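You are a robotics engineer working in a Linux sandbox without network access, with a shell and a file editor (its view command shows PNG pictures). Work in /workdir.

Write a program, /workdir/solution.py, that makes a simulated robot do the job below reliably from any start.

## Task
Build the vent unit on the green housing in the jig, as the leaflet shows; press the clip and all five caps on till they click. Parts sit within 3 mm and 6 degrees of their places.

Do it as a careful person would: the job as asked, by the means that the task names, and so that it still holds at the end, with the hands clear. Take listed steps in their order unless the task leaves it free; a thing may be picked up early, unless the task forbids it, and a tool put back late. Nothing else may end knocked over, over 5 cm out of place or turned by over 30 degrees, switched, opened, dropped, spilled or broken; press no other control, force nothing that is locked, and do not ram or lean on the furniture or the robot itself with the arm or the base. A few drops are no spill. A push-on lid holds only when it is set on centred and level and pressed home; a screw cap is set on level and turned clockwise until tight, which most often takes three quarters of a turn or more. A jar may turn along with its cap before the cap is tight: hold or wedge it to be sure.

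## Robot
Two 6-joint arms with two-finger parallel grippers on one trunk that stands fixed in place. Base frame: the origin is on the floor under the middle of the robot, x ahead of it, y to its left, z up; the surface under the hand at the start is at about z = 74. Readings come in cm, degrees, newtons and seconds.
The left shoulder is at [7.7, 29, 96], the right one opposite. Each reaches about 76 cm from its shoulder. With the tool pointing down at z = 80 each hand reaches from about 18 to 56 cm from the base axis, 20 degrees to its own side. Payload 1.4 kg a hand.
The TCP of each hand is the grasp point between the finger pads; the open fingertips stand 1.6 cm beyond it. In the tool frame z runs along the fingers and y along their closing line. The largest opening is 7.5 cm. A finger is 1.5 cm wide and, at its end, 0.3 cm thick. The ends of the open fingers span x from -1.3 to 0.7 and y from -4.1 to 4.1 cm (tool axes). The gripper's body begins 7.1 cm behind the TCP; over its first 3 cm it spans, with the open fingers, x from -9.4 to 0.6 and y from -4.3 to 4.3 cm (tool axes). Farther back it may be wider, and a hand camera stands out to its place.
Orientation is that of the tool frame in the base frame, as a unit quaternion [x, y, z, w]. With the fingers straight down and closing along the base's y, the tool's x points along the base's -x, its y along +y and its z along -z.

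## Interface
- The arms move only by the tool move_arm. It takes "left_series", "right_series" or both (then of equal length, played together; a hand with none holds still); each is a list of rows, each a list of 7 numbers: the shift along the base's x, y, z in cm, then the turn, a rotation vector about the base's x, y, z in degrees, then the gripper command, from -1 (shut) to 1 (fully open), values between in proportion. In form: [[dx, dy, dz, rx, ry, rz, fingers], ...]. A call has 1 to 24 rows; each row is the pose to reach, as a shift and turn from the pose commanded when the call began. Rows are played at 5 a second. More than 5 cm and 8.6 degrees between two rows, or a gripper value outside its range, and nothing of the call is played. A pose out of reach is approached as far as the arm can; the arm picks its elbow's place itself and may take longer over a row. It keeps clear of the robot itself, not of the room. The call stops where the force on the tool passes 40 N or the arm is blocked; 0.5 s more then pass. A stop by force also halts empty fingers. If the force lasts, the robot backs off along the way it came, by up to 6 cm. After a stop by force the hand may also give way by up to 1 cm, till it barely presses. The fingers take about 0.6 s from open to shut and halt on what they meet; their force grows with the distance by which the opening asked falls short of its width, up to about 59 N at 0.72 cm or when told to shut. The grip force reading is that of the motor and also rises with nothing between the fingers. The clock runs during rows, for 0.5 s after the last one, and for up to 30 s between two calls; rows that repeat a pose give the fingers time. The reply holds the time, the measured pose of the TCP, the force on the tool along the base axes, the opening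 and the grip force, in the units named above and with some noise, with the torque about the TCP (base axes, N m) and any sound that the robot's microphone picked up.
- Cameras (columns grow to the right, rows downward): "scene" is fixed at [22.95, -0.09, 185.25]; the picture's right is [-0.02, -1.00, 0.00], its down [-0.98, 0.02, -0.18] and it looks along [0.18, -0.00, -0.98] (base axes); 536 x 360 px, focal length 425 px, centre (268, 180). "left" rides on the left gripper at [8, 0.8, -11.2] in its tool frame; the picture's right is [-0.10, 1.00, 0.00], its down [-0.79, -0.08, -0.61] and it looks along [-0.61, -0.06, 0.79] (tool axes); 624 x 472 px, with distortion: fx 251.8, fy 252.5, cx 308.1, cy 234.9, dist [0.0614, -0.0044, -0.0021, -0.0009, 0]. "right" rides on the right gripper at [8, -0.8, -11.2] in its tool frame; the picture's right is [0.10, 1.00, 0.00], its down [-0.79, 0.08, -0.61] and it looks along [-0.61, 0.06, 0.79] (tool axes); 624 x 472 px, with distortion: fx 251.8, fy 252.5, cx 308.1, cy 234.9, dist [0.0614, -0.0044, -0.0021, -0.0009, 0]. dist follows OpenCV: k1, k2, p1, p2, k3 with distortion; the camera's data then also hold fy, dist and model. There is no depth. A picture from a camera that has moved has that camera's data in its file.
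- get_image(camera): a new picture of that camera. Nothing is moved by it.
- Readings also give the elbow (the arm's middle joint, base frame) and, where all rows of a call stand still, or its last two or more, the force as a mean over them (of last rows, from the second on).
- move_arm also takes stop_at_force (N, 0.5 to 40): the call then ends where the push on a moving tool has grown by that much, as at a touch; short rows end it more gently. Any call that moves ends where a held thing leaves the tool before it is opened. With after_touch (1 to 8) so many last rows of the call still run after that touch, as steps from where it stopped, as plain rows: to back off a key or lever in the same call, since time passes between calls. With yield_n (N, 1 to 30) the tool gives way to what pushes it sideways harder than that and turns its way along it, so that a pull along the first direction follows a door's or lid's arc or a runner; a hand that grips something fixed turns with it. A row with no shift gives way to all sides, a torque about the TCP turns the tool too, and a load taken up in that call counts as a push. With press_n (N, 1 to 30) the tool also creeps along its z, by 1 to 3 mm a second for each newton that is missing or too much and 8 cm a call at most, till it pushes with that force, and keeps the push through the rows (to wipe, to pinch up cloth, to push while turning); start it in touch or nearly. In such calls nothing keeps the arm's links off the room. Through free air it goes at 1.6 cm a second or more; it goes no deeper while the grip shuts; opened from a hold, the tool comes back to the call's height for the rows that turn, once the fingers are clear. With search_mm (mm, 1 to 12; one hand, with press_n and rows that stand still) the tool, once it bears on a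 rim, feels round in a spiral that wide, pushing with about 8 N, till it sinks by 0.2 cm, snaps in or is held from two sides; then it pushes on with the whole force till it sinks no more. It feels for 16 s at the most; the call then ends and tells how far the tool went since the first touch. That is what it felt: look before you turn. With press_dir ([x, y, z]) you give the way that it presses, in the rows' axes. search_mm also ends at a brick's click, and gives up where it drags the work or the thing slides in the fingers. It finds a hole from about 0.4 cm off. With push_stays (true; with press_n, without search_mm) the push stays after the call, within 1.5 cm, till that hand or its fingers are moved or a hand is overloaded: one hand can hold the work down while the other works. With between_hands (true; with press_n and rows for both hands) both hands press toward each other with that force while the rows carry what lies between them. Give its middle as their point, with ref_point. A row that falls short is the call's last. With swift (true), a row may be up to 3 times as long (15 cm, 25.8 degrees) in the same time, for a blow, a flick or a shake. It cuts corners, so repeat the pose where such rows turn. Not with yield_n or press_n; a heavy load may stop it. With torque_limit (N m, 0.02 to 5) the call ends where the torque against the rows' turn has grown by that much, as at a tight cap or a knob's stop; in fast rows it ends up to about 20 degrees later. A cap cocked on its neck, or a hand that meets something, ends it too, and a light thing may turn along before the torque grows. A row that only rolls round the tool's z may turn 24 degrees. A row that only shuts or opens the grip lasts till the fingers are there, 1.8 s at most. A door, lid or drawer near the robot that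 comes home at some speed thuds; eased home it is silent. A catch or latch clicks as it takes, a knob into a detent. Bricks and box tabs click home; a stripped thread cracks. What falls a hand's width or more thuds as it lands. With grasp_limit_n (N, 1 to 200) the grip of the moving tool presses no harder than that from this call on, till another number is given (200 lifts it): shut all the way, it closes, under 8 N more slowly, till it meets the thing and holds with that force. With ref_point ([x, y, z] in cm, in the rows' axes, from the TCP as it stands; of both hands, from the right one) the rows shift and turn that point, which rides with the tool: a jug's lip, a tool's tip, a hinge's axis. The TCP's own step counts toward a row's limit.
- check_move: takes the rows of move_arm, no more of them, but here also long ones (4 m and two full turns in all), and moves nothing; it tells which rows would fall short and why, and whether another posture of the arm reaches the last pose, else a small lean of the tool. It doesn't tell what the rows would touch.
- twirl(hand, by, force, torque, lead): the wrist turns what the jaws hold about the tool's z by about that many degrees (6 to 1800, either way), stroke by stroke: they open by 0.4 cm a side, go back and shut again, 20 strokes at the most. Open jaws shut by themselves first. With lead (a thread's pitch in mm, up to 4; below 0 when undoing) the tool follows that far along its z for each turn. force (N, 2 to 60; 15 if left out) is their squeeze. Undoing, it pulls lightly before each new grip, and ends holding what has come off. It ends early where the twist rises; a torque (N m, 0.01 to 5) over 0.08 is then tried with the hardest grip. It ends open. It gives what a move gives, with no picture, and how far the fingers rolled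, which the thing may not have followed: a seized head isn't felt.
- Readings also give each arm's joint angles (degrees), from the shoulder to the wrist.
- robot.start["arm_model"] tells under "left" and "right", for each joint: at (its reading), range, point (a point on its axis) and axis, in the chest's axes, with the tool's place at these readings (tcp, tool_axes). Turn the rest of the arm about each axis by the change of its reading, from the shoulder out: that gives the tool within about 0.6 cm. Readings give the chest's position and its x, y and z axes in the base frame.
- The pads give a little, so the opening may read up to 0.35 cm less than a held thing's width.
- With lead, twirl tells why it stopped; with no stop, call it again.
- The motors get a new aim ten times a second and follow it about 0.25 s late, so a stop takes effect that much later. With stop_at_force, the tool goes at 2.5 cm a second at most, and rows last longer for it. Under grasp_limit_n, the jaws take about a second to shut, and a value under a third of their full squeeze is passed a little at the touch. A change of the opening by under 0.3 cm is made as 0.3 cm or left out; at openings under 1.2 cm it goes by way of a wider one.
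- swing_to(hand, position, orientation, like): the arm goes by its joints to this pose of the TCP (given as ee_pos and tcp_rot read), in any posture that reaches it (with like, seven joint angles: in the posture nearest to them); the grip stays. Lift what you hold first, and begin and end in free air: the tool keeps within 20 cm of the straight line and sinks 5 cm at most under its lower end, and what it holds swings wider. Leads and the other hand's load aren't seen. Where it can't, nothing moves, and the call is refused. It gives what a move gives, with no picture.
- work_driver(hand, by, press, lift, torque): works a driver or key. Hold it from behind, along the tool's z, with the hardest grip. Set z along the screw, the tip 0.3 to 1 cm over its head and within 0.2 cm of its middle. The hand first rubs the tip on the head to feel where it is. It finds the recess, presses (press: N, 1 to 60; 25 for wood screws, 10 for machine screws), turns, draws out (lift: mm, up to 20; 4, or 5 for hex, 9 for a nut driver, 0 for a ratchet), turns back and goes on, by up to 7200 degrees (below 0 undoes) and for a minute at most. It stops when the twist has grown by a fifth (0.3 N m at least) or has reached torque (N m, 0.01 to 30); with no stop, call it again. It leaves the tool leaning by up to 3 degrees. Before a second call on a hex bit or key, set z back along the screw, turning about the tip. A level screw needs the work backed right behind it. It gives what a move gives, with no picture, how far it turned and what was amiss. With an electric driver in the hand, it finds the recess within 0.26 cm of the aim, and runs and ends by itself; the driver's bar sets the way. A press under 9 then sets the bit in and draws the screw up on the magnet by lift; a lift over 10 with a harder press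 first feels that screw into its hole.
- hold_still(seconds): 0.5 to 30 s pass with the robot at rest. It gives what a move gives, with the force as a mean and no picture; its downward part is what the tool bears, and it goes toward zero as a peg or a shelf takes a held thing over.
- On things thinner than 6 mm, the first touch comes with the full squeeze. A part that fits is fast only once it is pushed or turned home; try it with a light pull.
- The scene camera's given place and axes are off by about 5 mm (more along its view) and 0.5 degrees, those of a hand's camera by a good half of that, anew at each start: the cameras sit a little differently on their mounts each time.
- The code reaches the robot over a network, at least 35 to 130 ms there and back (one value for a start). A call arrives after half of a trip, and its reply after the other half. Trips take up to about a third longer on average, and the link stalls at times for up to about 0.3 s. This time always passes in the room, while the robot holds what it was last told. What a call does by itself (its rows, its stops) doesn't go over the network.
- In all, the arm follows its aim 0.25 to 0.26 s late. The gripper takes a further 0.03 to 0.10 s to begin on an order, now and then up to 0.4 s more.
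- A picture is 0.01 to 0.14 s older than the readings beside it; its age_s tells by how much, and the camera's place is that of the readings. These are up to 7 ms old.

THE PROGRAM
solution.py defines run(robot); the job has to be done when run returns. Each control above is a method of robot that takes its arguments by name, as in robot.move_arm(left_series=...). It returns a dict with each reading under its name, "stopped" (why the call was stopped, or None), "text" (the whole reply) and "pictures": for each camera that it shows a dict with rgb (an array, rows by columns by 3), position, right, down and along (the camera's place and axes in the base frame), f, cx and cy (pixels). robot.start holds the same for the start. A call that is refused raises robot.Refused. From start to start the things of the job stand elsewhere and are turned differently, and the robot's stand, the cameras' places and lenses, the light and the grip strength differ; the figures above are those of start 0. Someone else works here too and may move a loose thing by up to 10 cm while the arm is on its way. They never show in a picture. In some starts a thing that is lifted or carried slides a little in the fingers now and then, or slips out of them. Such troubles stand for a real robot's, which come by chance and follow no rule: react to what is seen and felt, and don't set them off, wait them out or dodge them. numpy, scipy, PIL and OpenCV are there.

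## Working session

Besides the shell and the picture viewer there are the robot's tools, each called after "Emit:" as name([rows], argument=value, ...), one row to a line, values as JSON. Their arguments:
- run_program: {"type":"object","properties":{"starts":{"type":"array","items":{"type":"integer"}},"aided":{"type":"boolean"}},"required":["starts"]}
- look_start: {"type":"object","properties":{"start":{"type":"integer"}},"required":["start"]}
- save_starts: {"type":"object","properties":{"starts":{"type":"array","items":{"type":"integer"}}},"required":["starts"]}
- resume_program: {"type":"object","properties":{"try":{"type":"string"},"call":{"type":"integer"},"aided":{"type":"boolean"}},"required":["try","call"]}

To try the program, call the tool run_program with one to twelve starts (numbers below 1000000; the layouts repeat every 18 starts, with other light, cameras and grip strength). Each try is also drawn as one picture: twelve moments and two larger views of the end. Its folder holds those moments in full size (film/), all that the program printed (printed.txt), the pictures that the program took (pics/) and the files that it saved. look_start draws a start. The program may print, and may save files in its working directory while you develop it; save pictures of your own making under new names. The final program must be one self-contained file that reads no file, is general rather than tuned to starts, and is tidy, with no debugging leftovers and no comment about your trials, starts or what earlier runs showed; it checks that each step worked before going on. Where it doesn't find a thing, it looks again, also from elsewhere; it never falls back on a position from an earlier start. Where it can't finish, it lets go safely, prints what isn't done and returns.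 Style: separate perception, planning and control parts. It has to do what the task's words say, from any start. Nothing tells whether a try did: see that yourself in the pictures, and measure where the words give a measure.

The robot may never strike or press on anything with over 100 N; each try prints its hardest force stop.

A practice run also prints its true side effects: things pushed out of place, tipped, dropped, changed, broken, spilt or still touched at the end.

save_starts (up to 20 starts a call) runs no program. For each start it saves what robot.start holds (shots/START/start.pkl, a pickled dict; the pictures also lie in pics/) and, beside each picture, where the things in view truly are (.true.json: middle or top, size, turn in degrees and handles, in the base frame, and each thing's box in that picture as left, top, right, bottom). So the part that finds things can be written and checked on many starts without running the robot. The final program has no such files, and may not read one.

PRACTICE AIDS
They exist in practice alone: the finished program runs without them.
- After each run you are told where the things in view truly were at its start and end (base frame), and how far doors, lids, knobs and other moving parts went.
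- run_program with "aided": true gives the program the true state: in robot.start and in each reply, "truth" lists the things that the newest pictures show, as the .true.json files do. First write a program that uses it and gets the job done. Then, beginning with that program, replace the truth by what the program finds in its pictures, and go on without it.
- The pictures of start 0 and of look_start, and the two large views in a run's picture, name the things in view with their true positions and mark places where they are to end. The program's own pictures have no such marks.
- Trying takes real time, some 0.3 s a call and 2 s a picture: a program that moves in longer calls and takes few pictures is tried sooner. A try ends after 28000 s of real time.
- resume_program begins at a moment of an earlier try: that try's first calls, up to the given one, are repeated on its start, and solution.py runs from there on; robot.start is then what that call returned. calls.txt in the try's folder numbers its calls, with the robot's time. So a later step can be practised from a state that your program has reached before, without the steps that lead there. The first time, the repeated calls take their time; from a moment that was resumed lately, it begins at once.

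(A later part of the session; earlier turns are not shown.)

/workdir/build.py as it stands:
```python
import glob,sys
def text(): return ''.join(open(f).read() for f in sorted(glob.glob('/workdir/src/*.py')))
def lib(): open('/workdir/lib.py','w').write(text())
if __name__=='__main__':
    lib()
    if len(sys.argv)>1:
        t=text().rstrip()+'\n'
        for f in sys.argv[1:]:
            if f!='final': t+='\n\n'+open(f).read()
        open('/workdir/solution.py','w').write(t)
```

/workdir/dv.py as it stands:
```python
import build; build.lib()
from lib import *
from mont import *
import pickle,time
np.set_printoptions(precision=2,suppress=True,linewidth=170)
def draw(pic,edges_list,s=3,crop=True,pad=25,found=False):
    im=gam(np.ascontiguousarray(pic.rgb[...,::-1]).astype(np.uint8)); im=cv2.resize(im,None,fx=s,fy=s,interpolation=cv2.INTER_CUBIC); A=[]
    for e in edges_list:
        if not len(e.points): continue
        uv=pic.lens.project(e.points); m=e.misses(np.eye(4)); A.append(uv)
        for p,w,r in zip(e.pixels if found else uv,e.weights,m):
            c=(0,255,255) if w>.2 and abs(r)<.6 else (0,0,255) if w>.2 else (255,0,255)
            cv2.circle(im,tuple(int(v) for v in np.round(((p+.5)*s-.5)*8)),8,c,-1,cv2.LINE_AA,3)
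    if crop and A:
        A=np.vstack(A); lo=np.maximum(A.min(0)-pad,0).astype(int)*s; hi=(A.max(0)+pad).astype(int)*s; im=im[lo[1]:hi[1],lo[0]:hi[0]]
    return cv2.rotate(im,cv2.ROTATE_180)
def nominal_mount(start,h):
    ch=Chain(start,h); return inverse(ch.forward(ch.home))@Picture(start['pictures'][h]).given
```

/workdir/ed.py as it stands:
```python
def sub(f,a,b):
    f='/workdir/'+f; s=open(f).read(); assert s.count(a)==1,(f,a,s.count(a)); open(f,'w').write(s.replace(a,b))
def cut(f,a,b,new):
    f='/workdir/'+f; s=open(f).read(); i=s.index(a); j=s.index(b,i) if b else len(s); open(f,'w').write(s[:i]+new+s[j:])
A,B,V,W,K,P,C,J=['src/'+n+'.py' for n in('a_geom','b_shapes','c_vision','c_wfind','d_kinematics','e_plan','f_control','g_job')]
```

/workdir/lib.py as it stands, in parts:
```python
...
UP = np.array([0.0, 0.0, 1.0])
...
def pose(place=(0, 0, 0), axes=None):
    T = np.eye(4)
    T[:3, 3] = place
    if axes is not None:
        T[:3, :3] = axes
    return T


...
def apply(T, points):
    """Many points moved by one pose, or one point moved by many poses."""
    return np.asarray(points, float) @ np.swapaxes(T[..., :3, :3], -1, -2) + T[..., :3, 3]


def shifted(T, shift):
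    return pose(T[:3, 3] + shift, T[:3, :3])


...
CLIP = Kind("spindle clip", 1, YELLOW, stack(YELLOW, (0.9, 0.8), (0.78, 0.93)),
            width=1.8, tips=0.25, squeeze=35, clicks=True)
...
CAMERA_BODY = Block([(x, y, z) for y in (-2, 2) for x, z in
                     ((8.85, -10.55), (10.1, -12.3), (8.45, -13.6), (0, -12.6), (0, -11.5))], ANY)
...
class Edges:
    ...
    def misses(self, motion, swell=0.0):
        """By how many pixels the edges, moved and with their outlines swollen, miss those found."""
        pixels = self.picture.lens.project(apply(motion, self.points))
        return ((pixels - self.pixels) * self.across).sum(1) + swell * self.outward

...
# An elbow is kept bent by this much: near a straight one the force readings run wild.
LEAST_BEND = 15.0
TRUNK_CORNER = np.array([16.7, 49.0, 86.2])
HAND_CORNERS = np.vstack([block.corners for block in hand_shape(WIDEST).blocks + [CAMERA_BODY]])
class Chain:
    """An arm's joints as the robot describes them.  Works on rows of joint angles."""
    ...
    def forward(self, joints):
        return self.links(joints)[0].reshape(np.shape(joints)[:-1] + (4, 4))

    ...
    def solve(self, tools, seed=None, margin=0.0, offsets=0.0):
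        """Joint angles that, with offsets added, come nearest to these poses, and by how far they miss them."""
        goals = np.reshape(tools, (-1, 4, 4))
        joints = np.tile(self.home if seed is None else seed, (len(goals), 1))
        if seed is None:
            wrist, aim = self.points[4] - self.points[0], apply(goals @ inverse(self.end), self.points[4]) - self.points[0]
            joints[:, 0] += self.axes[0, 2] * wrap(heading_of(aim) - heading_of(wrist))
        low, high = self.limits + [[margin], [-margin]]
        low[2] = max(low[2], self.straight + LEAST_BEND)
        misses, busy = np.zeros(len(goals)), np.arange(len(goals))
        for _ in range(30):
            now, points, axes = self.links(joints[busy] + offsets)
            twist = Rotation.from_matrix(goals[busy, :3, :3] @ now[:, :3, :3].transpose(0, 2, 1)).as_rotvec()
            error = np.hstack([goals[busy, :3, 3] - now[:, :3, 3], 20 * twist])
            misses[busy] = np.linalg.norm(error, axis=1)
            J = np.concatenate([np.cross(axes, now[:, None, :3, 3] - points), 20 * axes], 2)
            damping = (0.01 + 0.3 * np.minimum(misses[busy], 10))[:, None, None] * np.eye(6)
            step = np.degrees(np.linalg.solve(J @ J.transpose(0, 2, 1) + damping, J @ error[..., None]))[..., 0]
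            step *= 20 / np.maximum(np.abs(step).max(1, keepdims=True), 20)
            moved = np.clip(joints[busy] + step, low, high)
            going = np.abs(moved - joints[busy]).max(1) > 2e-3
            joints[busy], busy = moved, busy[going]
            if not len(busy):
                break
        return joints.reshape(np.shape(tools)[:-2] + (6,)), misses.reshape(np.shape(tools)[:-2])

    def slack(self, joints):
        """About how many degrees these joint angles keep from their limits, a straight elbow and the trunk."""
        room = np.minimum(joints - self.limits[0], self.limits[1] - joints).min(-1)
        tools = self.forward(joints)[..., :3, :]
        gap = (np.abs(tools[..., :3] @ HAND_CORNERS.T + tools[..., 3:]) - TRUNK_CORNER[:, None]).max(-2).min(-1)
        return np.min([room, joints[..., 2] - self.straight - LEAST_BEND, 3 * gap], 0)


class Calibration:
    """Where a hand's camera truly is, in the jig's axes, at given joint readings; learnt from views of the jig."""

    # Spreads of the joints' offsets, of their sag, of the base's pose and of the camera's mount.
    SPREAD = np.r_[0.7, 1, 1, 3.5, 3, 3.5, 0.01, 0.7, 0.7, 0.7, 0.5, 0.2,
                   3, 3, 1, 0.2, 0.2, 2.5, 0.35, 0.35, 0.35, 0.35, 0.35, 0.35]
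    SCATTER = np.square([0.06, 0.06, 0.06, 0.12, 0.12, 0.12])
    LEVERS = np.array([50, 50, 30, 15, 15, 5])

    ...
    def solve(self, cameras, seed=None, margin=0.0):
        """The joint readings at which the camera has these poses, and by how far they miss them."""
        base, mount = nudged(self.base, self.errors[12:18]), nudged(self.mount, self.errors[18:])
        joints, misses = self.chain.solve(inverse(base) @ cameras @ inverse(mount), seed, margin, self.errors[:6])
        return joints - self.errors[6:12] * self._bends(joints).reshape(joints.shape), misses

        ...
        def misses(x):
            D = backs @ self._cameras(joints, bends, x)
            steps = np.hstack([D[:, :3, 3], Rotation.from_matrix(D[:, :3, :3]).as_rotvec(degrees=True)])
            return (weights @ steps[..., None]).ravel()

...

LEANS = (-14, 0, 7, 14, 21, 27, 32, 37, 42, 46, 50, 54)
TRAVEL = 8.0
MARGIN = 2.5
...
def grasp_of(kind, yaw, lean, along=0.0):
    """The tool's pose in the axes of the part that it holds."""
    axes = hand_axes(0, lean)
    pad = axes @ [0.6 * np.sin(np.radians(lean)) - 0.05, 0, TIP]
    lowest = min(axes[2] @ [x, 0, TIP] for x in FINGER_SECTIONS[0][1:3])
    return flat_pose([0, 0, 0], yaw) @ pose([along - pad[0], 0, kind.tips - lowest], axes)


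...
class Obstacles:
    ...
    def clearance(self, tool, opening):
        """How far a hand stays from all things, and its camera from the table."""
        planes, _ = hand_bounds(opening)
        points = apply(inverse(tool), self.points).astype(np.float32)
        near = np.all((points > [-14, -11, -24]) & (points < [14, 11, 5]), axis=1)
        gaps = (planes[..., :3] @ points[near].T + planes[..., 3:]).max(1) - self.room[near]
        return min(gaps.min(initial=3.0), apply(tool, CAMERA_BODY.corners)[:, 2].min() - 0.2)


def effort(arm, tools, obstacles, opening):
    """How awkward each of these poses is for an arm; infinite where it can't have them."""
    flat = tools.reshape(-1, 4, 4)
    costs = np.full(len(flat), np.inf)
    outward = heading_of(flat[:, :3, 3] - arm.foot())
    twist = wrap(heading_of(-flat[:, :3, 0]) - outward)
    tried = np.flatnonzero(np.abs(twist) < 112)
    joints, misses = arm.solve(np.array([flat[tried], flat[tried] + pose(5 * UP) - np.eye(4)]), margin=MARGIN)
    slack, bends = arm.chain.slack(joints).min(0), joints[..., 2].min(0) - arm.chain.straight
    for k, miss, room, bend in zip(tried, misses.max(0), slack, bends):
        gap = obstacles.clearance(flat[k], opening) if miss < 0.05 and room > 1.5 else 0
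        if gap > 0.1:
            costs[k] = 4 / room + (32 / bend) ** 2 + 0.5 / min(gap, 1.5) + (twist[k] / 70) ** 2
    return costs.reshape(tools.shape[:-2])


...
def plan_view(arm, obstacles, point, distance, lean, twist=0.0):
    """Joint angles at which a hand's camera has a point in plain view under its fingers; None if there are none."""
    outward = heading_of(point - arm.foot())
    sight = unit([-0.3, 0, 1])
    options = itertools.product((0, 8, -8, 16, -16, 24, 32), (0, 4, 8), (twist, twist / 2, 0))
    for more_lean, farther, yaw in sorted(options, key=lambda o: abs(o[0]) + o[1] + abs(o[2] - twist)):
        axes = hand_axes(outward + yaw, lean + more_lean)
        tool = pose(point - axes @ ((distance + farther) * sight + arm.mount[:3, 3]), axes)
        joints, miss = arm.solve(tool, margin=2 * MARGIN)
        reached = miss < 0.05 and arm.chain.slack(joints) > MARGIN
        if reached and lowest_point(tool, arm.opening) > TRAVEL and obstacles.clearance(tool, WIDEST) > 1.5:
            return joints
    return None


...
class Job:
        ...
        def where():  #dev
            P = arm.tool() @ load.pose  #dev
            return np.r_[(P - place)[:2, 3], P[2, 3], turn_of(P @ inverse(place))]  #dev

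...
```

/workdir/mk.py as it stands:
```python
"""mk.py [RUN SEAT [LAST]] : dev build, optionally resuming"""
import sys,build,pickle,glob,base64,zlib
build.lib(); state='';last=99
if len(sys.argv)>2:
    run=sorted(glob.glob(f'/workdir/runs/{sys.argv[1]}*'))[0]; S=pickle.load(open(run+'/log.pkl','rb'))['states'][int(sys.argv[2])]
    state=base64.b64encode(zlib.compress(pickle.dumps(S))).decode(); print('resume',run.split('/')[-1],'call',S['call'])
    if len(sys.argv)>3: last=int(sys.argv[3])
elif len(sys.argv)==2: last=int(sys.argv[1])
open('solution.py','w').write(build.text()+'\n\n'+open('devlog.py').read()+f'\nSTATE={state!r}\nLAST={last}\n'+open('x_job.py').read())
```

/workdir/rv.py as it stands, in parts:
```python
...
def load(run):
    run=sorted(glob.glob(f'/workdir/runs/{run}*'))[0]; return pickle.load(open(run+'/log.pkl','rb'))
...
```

View /workdir/shots/16/pics/000_scene.png

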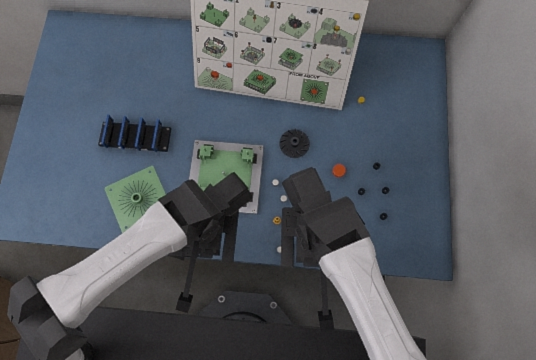

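```bash
cd /workdir && python3 mk.py 99 && cat > t31.py <<'E'
from rv import *
import lib
st=pickle.load(open('shots/16/start.pkl','rb')); c=Chain(st,'right'); lib.LEAST_BEND=0.5
print(c.limits, c.points, c.end[:3,3], c.straight)
part=pose([77.3,-30.4,74])
for lean in (46,50,52,54,56,58,60,65,70):
    o=[]
    for along in (0,-.2,-.4):
        g=part@grasp_of(CLIP,-1,lean,along); q,m=c.solve(g); q2,m2=c.solve(shifted(g,5*UP))
        o.append('%5.1f(%.2f) up %5.1f'%(q[2]-c.straight,m,q2[2]-c.straight))
    print(lean,o,'cam %.2f'%(apply(g,CAMERA_BODY.corners)[:,2].min()-74), q)
E
python3 t31.py; cat x_cam.py | head -40; ls runs/0*/ | head -50
```

```text
[[-148.  -88.    2.  -88.    2. -118.]
 [ 173.  118.  175.   88.  178.  118.]] [[  5.98 -30.    91.91]
 [  7.79 -29.15  96.  ]
 [ 10.3  -27.96 122.25]
 [ 32.89 -17.34 125.83]
 [ 36.48 -15.65 118.44]
 [ 32.91 -17.33 114.9 ]] [ 28.52 -17.3  101.8 ] 13.770875407159977
46 ['  0.5(5.00) up   0.5', '  0.5(4.78) up   0.5', '  0.5(4.55) up   0.5'] cam 2.71 [-0.18 93.34 14.27 28.44 90.55  0.53]
50 ['  0.5(3.41) up   0.5', '  0.5(3.10) up   0.5', '  0.5(2.75) up   0.5'] cam 1.69 [-0.17 93.19 14.27 24.59 90.61  0.51]
52 ['  0.5(2.28) up   0.5', '  0.5(1.78) up   0.5', '  0.5(1.10) up   0.5'] cam 1.18 [-0.16 92.71 14.27 22.11 90.64  0.5 ]
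54 ['  7.5(0.00) up   8.1', ' 12.5(0.00) up  12.9', ' 16.1(0.00) up  16.4'] cam 0.67 [-0.15 85.13 29.88 10.99 90.66  0.49]
56 [' 19.1(0.00) up  20.2', ' 21.6(0.00) up  22.6', ' 23.9(0.00) up  24.7'] cam 0.10 [-0.14 82.1  37.64  4.26 90.69  0.47]
58 [' 25.7(0.00) up  27.1', ' 27.6(0.00) up  28.9', ' 29.4(0.00) up  30.7'] cam -0.49 [-0.14 80.2  43.17 -1.37 90.71  0.45]
60 [' 30.6(0.00) up  32.4', ' 32.2(0.00) up  33.9', ' 33.8(0.00) up  35.4'] cam -1.08 [-0.13 78.89 47.57 -6.46 90.73  0.43]
65 [' 39.4(0.00) up  42.0', ' 40.7(0.00) up  43.2', ' 41.9(0.00) up  44.4'] cam -2.54 [ -0.11  77.2   55.7  -17.9   90.78   0.37]
70 [' 45.2(0.00) up  48.6', ' 46.3(0.00) up  49.7', ' 47.4(0.00) up  50.7'] cam -3.98 [ -0.1   77.03  61.16 -28.19  90.82   0.3 ]
def run(robot):
    job=Job(robot); L,arm=job.arms
    job.calibrate(L); job.calibrate(arm)
    for lean in (45,55,65,75):
        g=pose([11,-40,0])@grasp_of(CLIP,0,lean)
        low=lowest_point(g,7.5); h=max(1.5-low,1.5)
        job.send(arm,arm.solve(shifted(g,h*UP))[0])
        o=[]
        for k in range(16):
            h-=0.5; r=arm.move_to(shifted(g,h*UP),0.1); T=arm.tool()
            lag=(T-g)[2,3]-h
            o.append('%.1f/%.1f/%.0f'%(apply(T,CAMERA_BODY.corners)[:,2].min(),apply(T,[.54,0,1.6])[2],r['right_contact_force'][2]))
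            if lag>0.8 or r['stopped']: break
        print(lean,' '.join(o)); arm.look()
        arm.move_to(shifted(g,8*UP))
    # pictures of the right hand from the left
    for yaw in (45,90,0):
        T=pose([-16,-14,14],hand_axes(yaw,0)); arm.travel(Obstacles(job.bench),arm.solve(T)[0])
        if yaw==45:
            V=pose([-18,5,21],hand_axes(-68,30)); L.travel(Obstacles(job.bench),L.solve(V)[0])
        L.look(); DEV['views'][-1]['other']=arm.tool(),arm.mount
    dump(robot)
runs/002_start1/:
pics

runs/003_start0/:
calls.txt
film
film.png
log.pkl
pics
printed.txt
solution.py

runs/004_start0/:
calls.txt
film
film.png
log.pkl
pics
printed.txt
solution.py

runs/004_start1/:
calls.txt
film
film.png
log.pkl
pics
printed.txt
solution.py

runs/005_start1/:
calls.txt
film
film.png
log.pkl
pics
printed.txt
solution.py

runs/006_start0/:
calls.txt
film
film.png
log.pkl
pics
printed.txt
solution.py

runs/007_start0/:
calls.txt
```

```bash
cd /workdir && grep -l "pictures of the right hand" runs/*/solution.py; for f in $(grep -l "pictures of the right hand" runs/*/solution.py); do cat $(dirname $f)/printed.txt | head -20; done; cat x_body.py | head -30; for f in runs/01[0-4]*; do echo $f; head -c 900 $f/printed.txt; done
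```

```text
runs/011_start0/solution.py
45 2.4/1.4/0 1.9/0.8/0 1.4/0.3/-0 1.3/0.2/3 1.2/0.1/4
55 1.0/2.4/0 0.5/1.9/-1 0.1/1.5/-1 -0.5/0.8/0 -0.9/0.5/0 -1.3/0.2/1 -1.4/0.2/3 -1.5/0.1/5
65 1.0/5.0/1 0.5/4.5/0 0.0/4.0/1 -0.5/3.4/-0 -1.0/3.0/-0 -1.1/2.8/4 -1.2/2.8/8 -1.2/2.7/11
75 1.0/7.4/-1 0.5/6.8/0 -0.0/6.3/1 -0.5/5.8/-0 -0.7/5.7/4 -0.7/5.6/9 -0.8/5.6/13
import pickle
def run(robot):
    out=[]; rng=np.random.default_rng(0); side='left'; ch=Chain(robot.start,side); T0=ch.forward(ch.home)
    for k in range(420):
        while True:
            P=np.array([rng.uniform(14,34),rng.uniform(-15,55),rng.choice([76,76,80,86])]); lean=rng.choice([-14,0,0,14,27,37,50]); tw=rng.uniform(-100,100)
            T=pose(P,hand_axes(heading_of(P-ch.points[0])+tw,lean)); q,m=ch.solve(T,margin=2)
            if m<.02: break
        M=shifted(T,[0,0,0]); H=pose([36,P[1]*.5+8,92],T[:3,:3])
        r=robot.check_move(left_series=[[*map(float,(X-T0)[:3,3]),*map(float,turn_of(X@inverse(T0))),1.] for X in(M,)])
        out.append((T,q,r['text']))
    for o in out[:12]: print(o[0][:3,3],o[2])
    pickle.dump((out,{k:v for k,v in robot.start.items() if k!='pictures'}),open('log.pkl','wb'))
runs/010_start0
now  [-14.   7.  94.  76.  90.   3.] 0.74 896 dcam [0.11 0.35 0.86] dtcp [0.16 0.33 0.91] [ 0.09 -0.3  -0.24]
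3s   [-14.   7.  94.  76.  90.   3.] 0.73 899 dcam [0.13 0.37 0.86] dtcp [0.18 0.35 0.9 ] [ 0.04 -0.24 -0.21]
now  [33.  9. 92. 77. 89. -5.] 0.85 784 dcam [-0.56 -0.21 -0.43] dtcp [-0.3  -0.1  -0.32] [ 0.3  -1.24  0.49]
3s   [33.  9. 92. 77. 89. -5.] 0.85 784 dcam [-0.54 -0.16 -0.42] dtcp [-0.29 -0.08 -0.31] [ 0.18 -1.19  0.45]
now  [10.  8. 93. 76. 90. -0.] 0.85 846 dcam [-0.1  -0.25  0.4 ] dtcp [ 0.   -0.18  0.47] [ 0.45 -0.62 -0.02]
3s   [10.  8. 93. 76. 90. -0.] 0.85 846 dcam [-0.03 -0.32  0.43] dtcp [ 0.06 -0.24  0.5 ] [ 0.54 -0.56 -0.  ]
now  [-14.   7.  94.  76. 115.  35.] 0.00 0 dcam [0. 0. 0.] dtcp [0. 0. 0.] [-0. -0. -0.]
3s   [-14.   7.  94.  76. 115.  35.] 0.00 0 dcam [0. 0. 0.] dtcp [0. 0. 0.] [ 0. -0. -0.]
now  [-14.  30.  94.  50. 115.  35.] 0.00 0 dcam [0. 0. 0.] runs/011_start0
45 2.4/1.4/0 1.9/0.8/0 1.4/0.3/-0 1.3/0.2/3 1.2/0.1/4
55 1.0/2.4/0 0.5/1.9/-1 0.1/1.5/-1 -0.5/0.8/0 -0.9/0.5/0 -1.3/0.2/1 -1.4/0.2/3 -1.5/0.1/5
65 1.0/5.0/1 0.5/4.5/0 0.0/4.0/1 -0.5/3.4/-0 -1.0/3.0/-0 -1.1/2.8/4 -1.2/2.8/8 -1.2/2.7/11
75 1.0/7.4/-1 0.5/6.8/0 -0.0/6.3/1 -0.5/5.8/-0 -0.7/5.7/4 -0.7/5.6/9 -0.8/5.6/13
runs/012_start2
runs/013_start0
sync [-0.06 -0.    0.01  0.01 -0.02 -0.1 ] 0.8 None []
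sync [ 0.11 -0.03  0.09  0.01 -0.    0.  ] 4.4 None []
left [42, 12, 90] variant 1 calls 6.25 hover [0.02 0.08 0.04 0.02 0.07 0.05 0.08 0.03] 
    end [0.06 0.07 0.02 0.02 0.02 0.07 0.03 0.05] mean [-0.02  0.01  0.03] sd [0.03 0.03 0.06]
left [42, 12, 90] variant 2 calls 5.25 hover [0.03 0.04 0.04 0.03 0.04 0.03 0.12 0.02] 
    end [0.03 0.06 0.05 0.02 0.05 0.04 0.06 0.04] mean [-0.01  0.02 -0.22] sd [0.02 0.03 0.11]
left [42, 12, 90] variant 3 calls 9.125 hover [0.08 0.07 0.04 0.15 0.08 0.07 0.06 0.04] 
    end [0.06 0.05 0.02 0.04 0.09 0.06 0.06 0.1 ] mean [ 0.   -0.02 -0.05] sd [0.05 0.03 0.06]
left [42, 12, 90] variant 4 calls 9.125 hover [0.02 0.13 0.02 0.03 0.03 0.06 0.04 0.07] 
    end [0.06 0.07 0.02 0.02 0.04 0.03 0.04 0.01] mean [ 0.    0.01 -0.09] sd [0.03 0.03 0.06]
sync [-0.   -0.03 -0.04  0.08  0.   -0.  ] 307.6 None []runs/014_start0
[26.73923375  3.88506996 76.        ] left hand would fall short: row 1 (row 1: the arm would meet the robot's body; short by 4.2 cm and 27.0 degrees; no clear posture reaches the last pose from here; it does with the tool turned by [-16.0, 26.0, 0.0] degrees about the base axes)
[30.26540478 48.89289041 80.        ] every row is in reach
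[ 31.14808553 -12.64900973  86.        ] left hand would fall short: row 1 (row 1: the arm would meet the other arm; short by 4.0 cm and 18.0 degrees; no clear posture reaches the last pose from here; it does with the tool turned by [-14.0, -1.0, 6.0] degrees about the base axes)
[31.26357845 22.90228542 76.        ] every row is in reach
[14.56639342 -6.30017065 76.        ] left hand would fall short: row 1 (row 1: the arm would meet the robot's body; short by 11.3 cm and 18.0 degrees; no clear posture reaches the last pose from here)
[27.71083969 30.
```

```bash
cd /workdir && python3 - <<'E'
from ed import *
sub(K,"LEAST_BEND = 15.0","LEAST_BEND = 16.0")
sub(P,"46, 50, 54)","46, 50, 53, 55.6)")
sub(P,"[:, 2].min() - 0.2)","[:, 2].min() - 0.1)")
E
python3 mk.py 99 && (python3 t14.py 16 4 0 3 9 > /tmp/a.txt & python3 t14.py 11 17 13 12 > /tmp/b.txt; wait; cat /tmp/a.txt /tmp/b.txt)
```

```text
16 busL21/3 wheR32/6 NONE-clip[ 26. -36.] filL27/9t10 filL21/5 filL21/4 filL21/5 damR32/7+0.5 damR7/2> damL27/5 damR14/4 damR14/3> damL0/3 covL21/3 capR32/6 capL27/4 capR14/3 capR27/5 20s
4 busL32/5 wheR32/5 cliR32/6 filL37/15t18 filL42/9 filL32/6 filL32/7 damR37/8+0.5 damL37/8+0.5 damR14/5 damR27/6 covL32/5 capR37/7 capL42/8 capR21/3 capR50/10> capL21/3 20s
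0 busL14/3 wheR32/6 cliL42/8> cliL21/4 filL27/9t10 filL21/5 filL21/4 filL21/5 damR32/7+0.5 damL27/5 damR14/5 damR0/1> damL0/4 covL21/3 capR32/6 capL21/4 capR14/3 capR27/5 17s
3 busR27/5 wheR32/5 cliR27/6 filL27/9t10 filL21/5 filL21/4 filL21/5 damR32/7+0.5 damL27/5 damR21/5+1.0 damR42/8> damL0/3 covL21/3 capR32/6 capL27/5 capR14/3 capR32/5 17s
9 busR27/5 wheR27/5 cliR7/2> cliL0/3 filL7/3 filL7/2 filL7/2 filL7/3 damL0/4 damL21/5+0.5 damR14/5 damR42/8> damL0/3 covL0/2 capL7/3 capL14/4 capR14/3 capL27/5 13s
11 busL21/3 wheR42/8> wheL14/3 cliL21/4 filL27/9t10 filL21/5 filL21/4 filL21/5 damR32/7+0.5 damL32/7+0.5 damR21/5+1.0 damR14/3> damL0/3 covL21/3 capR32/6 capL21/4 capR14/3 capR37/6> capL7/2 20s
17 busR14/2> busL14/2 wheR14/2> wheL14/3 cliR0/1> cliL14/3 filL21/7t6 filL21/4 filL21/4 filL27/6 damL27/6+1.0 damL21/5+0.5 damR27/4> damL7/3+0.5 damR7/2> damL0/3 covL14/2 capL27/4 capR7/1> capL21/3 capR27/5 capR42/8> capL0/2 24s
13 busR21/4 wheR32/5 cliL27/6 filL32/10t10 filL32/6 filL21/4 filL21/5 damR27/6 damL32/7+0.5 damR7/4 damR21/4 covL21/4 capR27/5 capL27/5 capR7/2 capL14/3 14s
12 busR21/4 wheR21/4 cliL37/7 filL32/10t10 filL32/6 filL21/4 filL21/5 damR27/6 damL27/6 damR7/4 damR21/4 covL21/4 capR27/5 capL27/5 capR7/2 capR21/4 14s
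```

```bash
cd /workdir && cat > t31.py <<'E'
from rv import *
import lib
st=pickle.load(open('shots/16/start.pkl','rb')); c=Chain(st,'right'); lib.LEAST_BEND=0.5
part=pose([77.3,-30.4,74])
for lean in (55,55.3,55.6,56,56.5):
    o=[]
    for yaw in (-10,-5,0,5):
        g=part@grasp_of(CLIP,yaw,lean,0); q,m=c.solve(g); q2,m2=c.solve(shifted(g,5*UP))
        o.append('%5.1f(%.2f) up %5.1f'%(q[2]-c.straight,m,q2[2]-c.straight))
    print(lean,o,'cam %.2f'%(apply(g,CAMERA_BODY.corners)[:,2].min()-74))
E
python3 t31.py; grep -n "def nominal_mount" -A8 dv.py
```

```text
55 ['  9.3(0.00) up  10.4', ' 13.5(0.00) up  14.4', ' 14.6(0.00) up  15.4', ' 13.2(0.00) up  14.1'] cam 0.39
55.3 [' 11.5(0.00) up  12.6', ' 15.1(0.00) up  16.1', ' 16.1(0.00) up  17.0', ' 14.9(0.00) up  15.8'] cam 0.30
55.6 [' 13.3(0.00) up  14.5', ' 16.6(0.00) up  17.6', ' 17.5(0.00) up  18.4', ' 16.3(0.00) up  17.3'] cam 0.21
56 [' 15.4(0.00) up  16.6', ' 18.3(0.00) up  19.4', ' 19.1(0.00) up  20.2', ' 18.1(0.00) up  19.2'] cam 0.10
56.5 [' 17.7(0.00) up  18.9', ' 20.3(0.00) up  21.4', ' 21.0(0.00) up  22.1', ' 20.1(0.00) up  21.2'] cam -0.05
17:def nominal_mount(start,h):
18-    ch=Chain(start,h); return inverse(ch.forward(ch.home))@Picture(start['pictures'][h]).given
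```

```bash
cd /workdir && python3 - <<'E'
from ed import *
sub(K,"LEAST_BEND = 16.0","LEAST_BEND = 17.0")
sub(P,"46, 50, 53, 55.6)","46, 50, 53, 56)")
sub(P,"[:, 2].min() - 0.1)","[:, 2].min() + 0.1)")
sub(K,"""            damping = (0.01""","""            pull = (J @ error[..., None])[..., 0]
            J[np.where(pull < 0, joints[busy] <= low, joints[busy] >= high)] = 0
            damping = (0.01""")
cut(K,"    def slack(self","class Calibration",'''    def bend(self, joints):
        return joints[..., 2] - self.straight

    def slack(self, joints):
        """About how many degrees these joint angles keep from their limits and from the trunk."""
        room = np.minimum(joints - self.limits[0], self.limits[1] - joints).min(-1)
        tools = self.forward(joints)[..., :3, :]
        gap = (np.abs(tools[..., :3] @ HAND_CORNERS.T + tools[..., 3:]) - TRUNK_CORNER[:, None]).max(-2).min(-1)
        return np.minimum(room, 3 * gap)


''')
cut(P,"    slack, bends = arm.chain","    return costs.reshape",'''    slack, bends = arm.chain.slack(joints).min(0), arm.chain.bend(joints).min(0)
    for k, miss, room, bend in zip(tried, misses.max(0), slack, bends):
        stretch = max(LEAST_BEND + 5 - bend, 0)
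        gap = obstacles.clearance(flat[k], opening) if miss < (0.6 if stretch > 2 else 0.05) and room > 1.5 else 0
        if gap > 0.1:
            costs[k] = 4 / room + (36 / bend) ** 2 + stretch + 50 * miss + 0.5 / min(gap, 1.5) + (twist[k] / 70) ** 2
''')
sub(P,"arm.chain.slack(joints) > MARGIN\n","arm.chain.slack(joints) > MARGIN and arm.chain.bend(joints) > LEAST_BEND + 5\n")
E
python3 mk.py 99 && (python3 t14.py 16 4 0 3 9 1 2 5 6 > /tmp/a.txt & python3 t14.py 11 17 13 12 7 8 10 14 15 > /tmp/b.txt; wait; cat /tmp/a.txt /tmp/b.txt)
```

```text
16 busL21/4 wheR32/6 cliR56/22> cliL21/4 filL27/9t10 filL27/5 filL21/4 filL21/5 damR32/7+0.5 damR7/2> damL27/5 damR14/5 damR27/6 covL21/3 capR32/6 capL27/5 capR14/3 capR27/5 17s
4 busL32/5 wheR32/6 cliR32/6 filL37/16t18 filL42/9 filL32/6 filL32/7 damR37/8+0.5 damL37/8+0.5 damR21/6+1.0 damR27/6 covL32/6 capR37/7 capL42/8 capR21/3 capR50/10> capL21/3 20s
0 busL21/3 wheR37/6 cliL42/8> cliL21/4 filL27/9t10 filL27/5 filL21/4 filL21/5 damR32/7+0.5 damL27/6 damR14/5 damR0/1> damL7/4 covL21/3 capR32/6 capL27/4 capR14/3 capR27/5 16s
3 busR27/5 wheR32/5 cliR27/6 filL27/9t10 filL27/5 filL21/4 filL21/5 damR32/7+0.5 damL27/5 damR21/5+1.0 damR42/8> damL0/4 covL21/3 capR32/6 capL27/5 capR14/3 capR27/4> capL7/2 16s
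9 busR27/5 wheR27/5 cliR7/2> cliL0/3 filL7/3 filL7/2 filL7/2 filL7/3 damL0/5 damL21/5+0.5 damR14/5 damR42/9> damL0/3 covL0/2 capL7/3 capL14/4 capR14/3 capR0/2> capL0/2 12s
1 busL0/2 wheR27/5 cliL14/4 filL7/3 filL7/2 filL7/2 filL14/3 damL0/5 damR7/2> damL0/3 damR14/5 damR0/2> damL0/3 covL0/2 capL7/2 capL14/3 capL14/3 capL7/4 10s
2 busL7/2 wheL21/4 cliL21/4 filL7/3 filL7/2 filL7/2 filL14/3 damL7/4 damL14/4 damR14/5 damR7/2> damL0/3 covL0/2 capL7/2 capR7/2> capL7/2 capR14/3 capR14/3> capL0/2 12s
5 busR27/5 wheL21/3 cliR27/6 filL27/9t10 filL21/5 filL21/4 filL21/5 damR32/7+0.5 damL27/6 damR14/5 damR27/6 covL21/3 capR32/6 capL21/4 capR14/3 capR0/2> capL7/2 16s
6 busL27/4 wheL7/2 cliR0/1> cliL7/3 filL7/3 filL7/2 filL7/2 filL7/3 damL0/5 damL7/4+0.5 damR14/5 damL21/5 covL0/2 capL7/2 capL21/4 capR14/3 capL27/5 10s
11 busL21/4 wheR42/8> wheL14/3 cliL21/4 filL27/9t10 filL27/5 filL21/4 filL21/5 damR32/7+0.5 damL27/7 damR14/5 damR27/6 covL21/3 capR32/6 capL21/4 capR14/3 capR37/7> capL7/2 17s
17 busR14/3> busL14/3 wheR14/2> wheL14/3 cliR0/1> cliL14/3 filL21/8t6 filL21/4 filL21/4 filL27/6 damL27/6+1.0 damL21/5+0.5 damR27/4> damL7/3+0.5 damR7/2> damL0/3 covL14/2 capL27/4 capR7/2> capL21/4 capR27/5 capR42/8> capL7/2 20s
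13 busR21/4 wheR32/5 cliL27/6 filL32/10t10 filL32/6 filL21/4 filL21/5 damR27/6 damL32/7+0.5 damR7/4 damR21/5 covL21/4 capR27/5 capL27/5 capR7/3 capL14/3 12s
12 busR21/4 wheR21/4 cliL37/8 filL32/10t10 filL32/6 filL21/4 filL21/5 damR27/6 damL27/6 damR7/4 damR21/5 covL21/4 capR27/5 capL27/5 capR7/3 capR21/4 13s
7 busL14/3 wheR37/6 cliR14/2> cliL14/4 filL21/8t10 filL21/4 filL21/4 filL21/5 damL32/7+1.0 damL21/5+0.5 damR21/5+1.0 damR32/5> damL0/3 covL14/3 capL27/5 capL27/5 capR21/4 capR7/2> capL7/2 16s
8 busL14/3 wheR37/6 cliL21/5 filL21/8t10 filL21/4 filL21/4 filL21/5 damL32/7+1.0 damL21/5 damR21/5+1.0 damR7/2> damL0/3 covL14/3 capL27/5 capL21/4 capR21/4 capR27/4> capL7/2 14s
10 busL14/3 wheR37/7 cliL21/4 filL21/8t10 filL21/4 filL21/4 filL21/5 damL32/7+1.0 damL21/5 damR21/5+1.0 damR14/3> damL0/3 covL14/3 capL37/7 capR14/2> capL21/4 capR21/4 capR27/4> capL7/2 16s
14 busR27/5 wheL21/3 cliR0/2> cliL0/3 filL7/3 filL7/2 filL7/2 filL7/3 damL7/4 damL7/4+0.5 damR14/5 damR7/2> damL0/3 covL0/2 capL7/3 capL0/3 capR14/3 capL14/4 12s
15 busL7/2 wheL7/2 cliR27/4> cliL7/3 filL14/4 filL14/3 filL14/3 filL21/4 damL14/5 damR7/2> damL14/4 damR37/7> damL7/3+0.5 damL32/6> damL0/3 covL7/2 capL14/3 capL27/5 capR21/4 capR7/2> capL0/2 17s
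```

Emit:
run_program(starts=[16,4,9,13,17,11], aided=true)

```text
start 16: the program ran to its end; ended at 185 s after 115 calls; force stops 0; side effects: none; picture: runs/025_start16/film.png
truly, at the start (base frame, cm): brass bush middle [41.1, -9.5, 75.2], turned -96.0 degrees; fan wheel middle [62.8, -12.5, 75.1], turned -35.0 degrees; pleated filter middle [60.8, 38.0, 76.9], turned 0.0 degrees; rubber damper middle [50.7, -31.1, 74.6], turned -83.0 degrees; pleated filter middle [60.8, 33.5, 76.9], turned 0.0 degrees; rubber damper middle [58.1, -35.0, 74.6], turned -145.0 degrees; pleated filter middle [60.8, 29.0, 76.9], turned 0.0 degrees; rubber damper middle [44.5, -37.0, 74.6], turned -178.0 degrees; pleated filter middle [60.8, 24.5, 76.9], turned 0.0 degrees; rubber damper middle [51.5, -37.4, 74.6], turned -7.0 degrees; slotted vent cover middle [43.6, 27.5, 75.0], turned -58.0 degrees; spindle clip middle [77.3, -30.4, 74.5], turned 99.0 degrees; corner cap middle [51.1, -8.3, 74.7], turned -79.0 degrees; corner cap middle [46.9, -10.8, 74.7], turned -33.0 degrees; corner cap middle [33.6, -11.0, 74.7], turned 133.0 degrees; corner cap middle [43.3, -15.7, 74.7], turned 85.0 degrees
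truly, at the end (base frame, cm): brass bush middle [51.9, 5.3, 76.4], turned -75.0 degrees; fan wheel middle [51.9, 5.3, 76.6], turned -15.0 degrees; pleated filter middle [60.8, 38.0, 76.9], turned 0.0 degrees; rubber damper middle [50.7, -31.1, 74.6], turned -83.0 degrees; pleated filter middle [60.8, 33.5, 76.9], turned 0.0 degrees; rubber damper middle [58.1, -35.0, 74.6], turned -145.0 degrees; pleated filter middle [60.8, 29.0, 76.9], turned 0.0 degrees; rubber damper middle [44.5, -37.0, 74.6], turned -178.0 degrees; pleated filter middle [60.8, 24.5, 76.9], turned 0.0 degrees; rubber damper middle [51.5, -37.4, 74.6], turned -7.0 degrees; slotted vent cover middle [43.6, 27.5, 75.0], turned -58.0 degrees; spindle clip middle [77.3, -30.4, 74.5], turned 99.0 degrees; corner cap middle [51.1, -8.3, 74.7], turned -79.0 degrees; corner cap middle [46.9, -10.8, 74.7], turned -33.0 degrees; corner cap middle [33.6, -11.0, 74.7], turned 133.0 degrees; corner cap middle [43.3, -15.7, 74.7], turned 85.0 degrees
Traceback (most recent call last):
  File "solution.py", line 1968, in run
    for seat in SEATS[first:LAST+1]: job.fill(seat)
                                     ~~~~~~~~^^^^^^
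  File "solution.py", line 1941, in fill
    note('=== seat', k); return _fill(self, seat)
                                ~~~~~^^^^^^^^^^^^
  File "solution.py", line 1852, in fill
    if self.advance(seat):
       ~~~~~~~~~~~~^^^^^^
  File "solution.py", line 1828, in advance
    raise Stuck("no arm reaches the %s and its place" % kind.name)
<run_path>.Stuck: no arm reaches the spindle clip and its place

start 4: the program ran to its end; ended at 1121 s after 853 calls; force stops 0; side effects: none; picture: runs/025_start4/film.png
truly, at the start (base frame, cm): brass bush middle [36.7, -10.5, 75.2], turned 8.0 degrees; fan wheel middle [63.3, -25.2, 75.1], turned -90.0 degrees; pleated filter middle [65.8, 33.0, 76.9], turned 0.0 degrees; rubber damper middle [52.3, -17.7, 74.6], turned 7.0 degrees; pleated filter middle [65.8, 28.5, 76.9], turned 0.0 degrees; rubber damper middle [54.9, -13.1, 74.6], turned -23.0 degrees; pleated filter middle [65.8, 24.0, 76.9], turned 0.0 degrees; rubber damper middle [48.6, -29.4, 74.6], turned 166.0 degrees; pleated filter middle [65.8, 19.5, 76.9], turned 0.0 degrees; rubber damper middle [40.6, -17.0, 74.6], turned 62.0 degrees; slotted vent cover middle [47.5, 38.2, 75.0], turned 94.0 degrees; spindle clip middle [41.9, -4.0, 74.5], turned 26.0 degrees; corner cap middle [42.0, -29.4, 74.7], turned 80.0 degrees; corner cap middle [73.0, -19.6, 74.7], turned 175.0 degrees; corner cap middle [50.9, -13.8, 74.7], turned 81.0 degrees; corner cap middle [51.6, -36.7, 74.7], turned 122.0 degrees
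truly, at the end (base frame, cm): fan wheel middle [56.8, 0.3, 76.6], turned -60.0 degrees; pleated filter middle [56.8, -6.2, 76.9], turned 0.0 degrees; rubber damper middle [51.2, 5.8, 78.2], turned 35.0 degrees; pleated filter middle [56.8, 6.6, 76.9], turned 0.0 degrees; rubber damper middle [51.2, -5.3, 78.2], turned 137.0 degrees; pleated filter middle [50.4, 0.2, 76.9], turned -90.0 degrees; slotted vent cover middle [56.8, 0.2, 79.8], turned 0.0 degrees; corner cap middle [51.2, -5.4, 79.8], turned 150.0 degrees; corner cap middle [51.2, 5.8, 79.8], turned -135.0 degrees; corner cap middle [62.4, -5.4, 79.8], turned 91.0 degrees; corner cap middle [62.4, 5.8, 79.8], turned -156.0 degrees; dust cap middle [56.8, 0.2, 80.6], turned 69.0 degrees
DONE

start 9: the program ran to its end; ended at 1140 s after 856 calls; force stops 0; side effects: none; picture: runs/025_start9/film.png
truly, at the start (base frame, cm): brass bush middle [44.1, -16.7, 75.2], turned -176.0 degrees; fan wheel middle [55.1, -10.2, 75.1], turned -2.0 degrees; pleated filter middle [50.8, 48.0, 76.9], turned 0.0 degrees; rubber damper middle [40.2, -10.8, 74.6], turned 151.0 degrees; pleated filter middle [50.8, 43.5, 76.9], turned 0.0 degrees; rubber damper middle [26.3, 15.9, 74.6], turned -59.0 degrees; pleated filter middle [50.8, 39.0, 76.9], turned 0.0 degrees; rubber damper middle [69.2, -13.0, 74.6], turned -40.0 degrees; pleated filter middle [50.8, 34.5, 76.9], turned 0.0 degrees; rubber damper middle [37.7, -21.0, 74.6], turned 142.0 degrees; slotted vent cover middle [33.3, 51.7, 75.0], turned -149.0 degrees; spindle clip middle [46.2, -20.6, 74.5], turned -121.0 degrees; corner cap middle [30.3, -23.5, 74.7], turned 163.0 degrees; corner cap middle [22.2, 4.4, 74.7],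 turned -22.0 degrees; corner cap middle [50.7, -22.6, 74.7], turned 148.0 degrees; corner cap middle [25.0, 10.8, 74.7], turned -64.0 degrees
truly, at the end (base frame, cm): fan wheel middle [41.9, 15.3, 76.6], turned 28.0 degrees; pleated filter middle [35.5, 15.3, 76.9], turned -90.0 degrees; slotted vent cover middle [41.9, 15.3, 79.8], turned 180.0 degrees; corner cap middle [36.3, 20.9, 79.8], turned -118.0 degrees; corner cap middle [47.5, 20.9, 79.8], turned 58.0 degrees; corner cap middle [36.2, 9.7, 79.8], turned -162.0 degrees; corner cap middle [47.4, 9.7, 79.8], turned -33.0 degrees; dust cap middle [41.9, 15.3, 80.6], turned 158.0 degrees; vent housing middle [41.8, 15.3, 77.4], turned -90.0 degrees
DONE

start 13: the program ran to its end; ended at 991 s after 783 calls; force stops 0; side effects: none; picture: runs/025_start13/film.png
truly, at the start (base frame, cm): brass bush middle [35.6, -44.9, 75.2], turned 8.0 degrees; fan wheel middle [64.2, -22.5, 75.1], turned -137.0 degrees; pleated filter middle [60.8, 33.0, 76.9], turned 0.0 degrees; rubber damper middle [44.9, -42.9, 74.6], turned -152.0 degrees; pleated filter middle [60.8, 28.5, 76.9], turned 0.0 degrees; rubber damper middle [43.9, -19.0, 74.6], turned -175.0 degrees; pleated filter middle [60.8, 24.0, 76.9], turned 0.0 degrees; rubber damper middle [52.8, -27.6, 74.6], turned 144.0 degrees; pleated filter middle [60.8, 19.5, 76.9], turned 0.0 degrees; rubber damper middle [46.4, -14.3, 74.6], turned 140.0 degrees; slotted vent cover middle [44.4, 24.3, 75.0], turned -149.0 degrees; spindle clip middle [59.9, 13.1, 74.5], turned -3.0 degrees; corner cap middle [37.8, -10.6, 74.7], turned -14.0 degrees; corner cap middle [42.0, -29.5, 74.7], turned -155.0 degrees; corner cap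 middle [36.3, 4.1, 74.7], turned -76.0 degrees; corner cap middle [40.7, -23.9, 74.7], turned 61.0 degrees
truly, at the end (base frame, cm): fan wheel middle [51.9, 0.2, 76.6], turned -118.0 degrees; pleated filter middle [51.9, -6.1, 76.9], turned 0.0 degrees; rubber damper middle [46.3, 5.9, 78.2], turned -105.0 degrees; rubber damper middle [46.3, -5.3, 78.2], turned 145.0 degrees; pleated filter middle [51.8, 6.6, 76.9], turned 0.0 degrees; pleated filter middle [45.5, 0.2, 76.9], turned -90.0 degrees; rubber damper middle [57.5, 5.8, 78.2], turned 152.0 degrees; slotted vent cover middle [51.8, 0.2, 79.8], turned 180.0 degrees; spindle clip middle [51.9, 0.2, 78.2], turned -33.0 degrees; corner cap middle [57.5, 5.8, 79.8], turned 16.0 degrees; corner cap middle [46.3, -5.4, 79.8], turned -144.0 degrees; corner cap middle [57.5, -5.4, 79.8], turned -106.0 degrees; corner cap middle [46.3, 5.8, 79.8], turned 50.0 degrees; dust cap middle [51.8, 0.2, 80.6], turned 97.0 degrees
Beginning this step anew: the brass bush isn't where it was
DONE

start 17: the program ran to its end; ended at 1233 s after 925 calls; force stops 0; side effects: none; picture: runs/025_start17/film.png
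truly, at the start (base frame, cm): brass bush middle [55.9, -18.6, 75.2], turned -113.0 degrees; fan wheel middle [47.5, -19.0, 75.1], turned 176.0 degrees; pleated filter middle [60.8, 48.0, 76.9], turned 0.0 degrees; rubber damper middle [38.4, -6.7, 74.6], turned -77.0 degrees; pleated filter middle [60.8, 43.5, 76.9], turned 0.0 degrees; rubber damper middle [36.3, 7.4, 74.6], turned -143.0 degrees; pleated filter middle [60.8, 39.0, 76.9], turned 0.0 degrees; rubber damper middle [39.6, -21.7, 74.6], turned 146.0 degrees; pleated filter middle [60.8, 34.5, 76.9], turned 0.0 degrees; rubber damper middle [58.8, -11.2, 74.6], turned 157.0 degrees; slotted vent cover middle [44.0, 38.5, 75.0], turned 137.0 degrees; spindle clip middle [35.6, -33.9, 74.5], turned 166.0 degrees; corner cap middle [66.7, -5.5, 74.7], turned -131.0 degrees; corner cap middle [35.8, 3.5, 74.7], turned 26.0 degrees; corner cap middle [40.4, -31.2, 74.7], turned -4.0 degrees; corner cap middle [45.9, -30.3, 74.7], turned -43.0 degrees
truly, at the end (base frame, cm): fan wheel middle [51.9, 15.3, 76.6], turned -153.0 degrees; pleated filter middle [45.5, 15.3, 76.9], turned -90.0 degrees; rubber damper middle [57.4, 9.7, 78.2], turned -26.0 degrees; pleated filter middle [51.8, 21.6, 76.9], turned 0.0 degrees; pleated filter middle [51.7, 8.9, 76.9], turned 0.0 degrees; slotted vent cover middle [51.8, 15.2, 79.8], turned 90.0 degrees; corner cap middle [46.2, 20.9, 79.8], turned -81.0 degrees; corner cap middle [57.4, 9.7, 79.8], turned 46.0 degrees; corner cap middle [46.2, 9.7, 79.8], turned 35.0 degrees; corner cap middle [57.4, 20.9, 79.8], turned 57.0 degrees; dust cap middle [51.8, 15.2, 80.6], turned -8.0 degrees; vent housing middle [51.8, 15.3, 77.4], turned -90.0 degrees
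Beginning this step anew: the brass bush isn't where it was
DONE

start 11: the program ran to its end; ended at 1137 s after 855 calls; force stops 0; side effects: none; picture: runs/025_start11/film.png
truly, at the start (base frame, cm): brass bush middle [40.8, -8.7, 75.2], turned -141.0 degrees; fan wheel middle [67.9, -14.2, 75.1], turned 59.0 degrees; pleated filter middle [60.8, 38.0, 76.9], turned 0.0 degrees; rubber damper middle [58.5, -36.5, 74.6], turned 135.0 degrees; pleated filter middle [60.8, 33.5, 76.9], turned 0.0 degrees; rubber damper middle [48.7, -11.2, 74.6], turned -27.0 degrees; pleated filter middle [60.8, 29.0, 76.9], turned 0.0 degrees; rubber damper middle [45.4, -21.9, 74.6], turned 30.0 degrees; pleated filter middle [60.8, 24.5, 76.9], turned 0.0 degrees; rubber damper middle [51.5, -7.1, 74.6], turned -25.0 degrees; slotted vent cover middle [44.4, 38.5, 75.0], turned -116.0 degrees; spindle clip middle [34.0, -12.1, 74.5], turned 39.0 degrees; corner cap middle [36.7, 17.2, 74.7], turned -149.0 degrees; corner cap middle [68.8, -32.9, 74.7], turned -27.0 degrees; corner cap middle [50.3, -33.9, 74.7], turned -134.0 degrees; corner cap middle [34.1, -5.8, 74.7], turned -125.0 degrees
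truly, at the end (base frame, cm): fan wheel middle [51.8, 5.4, 76.6], turned 76.0 degrees; pleated filter middle [45.5, 5.3, 76.9], turned -90.0 degrees; pleated filter middle [51.8, -1.0, 76.9], turned 0.0 degrees; rubber damper middle [57.5, -0.3, 78.2], turned -16.0 degrees; rubber damper middle [46.3, -0.2, 78.2], turned -1.0 degrees; pleated filter middle [51.9, 11.7, 76.9], turned 0.0 degrees; slotted vent cover middle [51.9, 5.3, 79.8], turned 180.0 degrees; corner cap middle [57.5, 10.9, 79.8], turned -138.0 degrees; corner cap middle [46.3, 10.9, 79.8], turned 13.0 degrees; corner cap middle [46.2, -0.3, 79.8], turned -94.0 degrees; corner cap middle [57.4, -0.3, 79.8], turned -96.0 degrees; dust cap middle [51.9, 5.3, 80.6], turned -3.0 degrees; vent housing middle [51.9, 5.3, 77.4], turned -90.0 degrees
DONE
```

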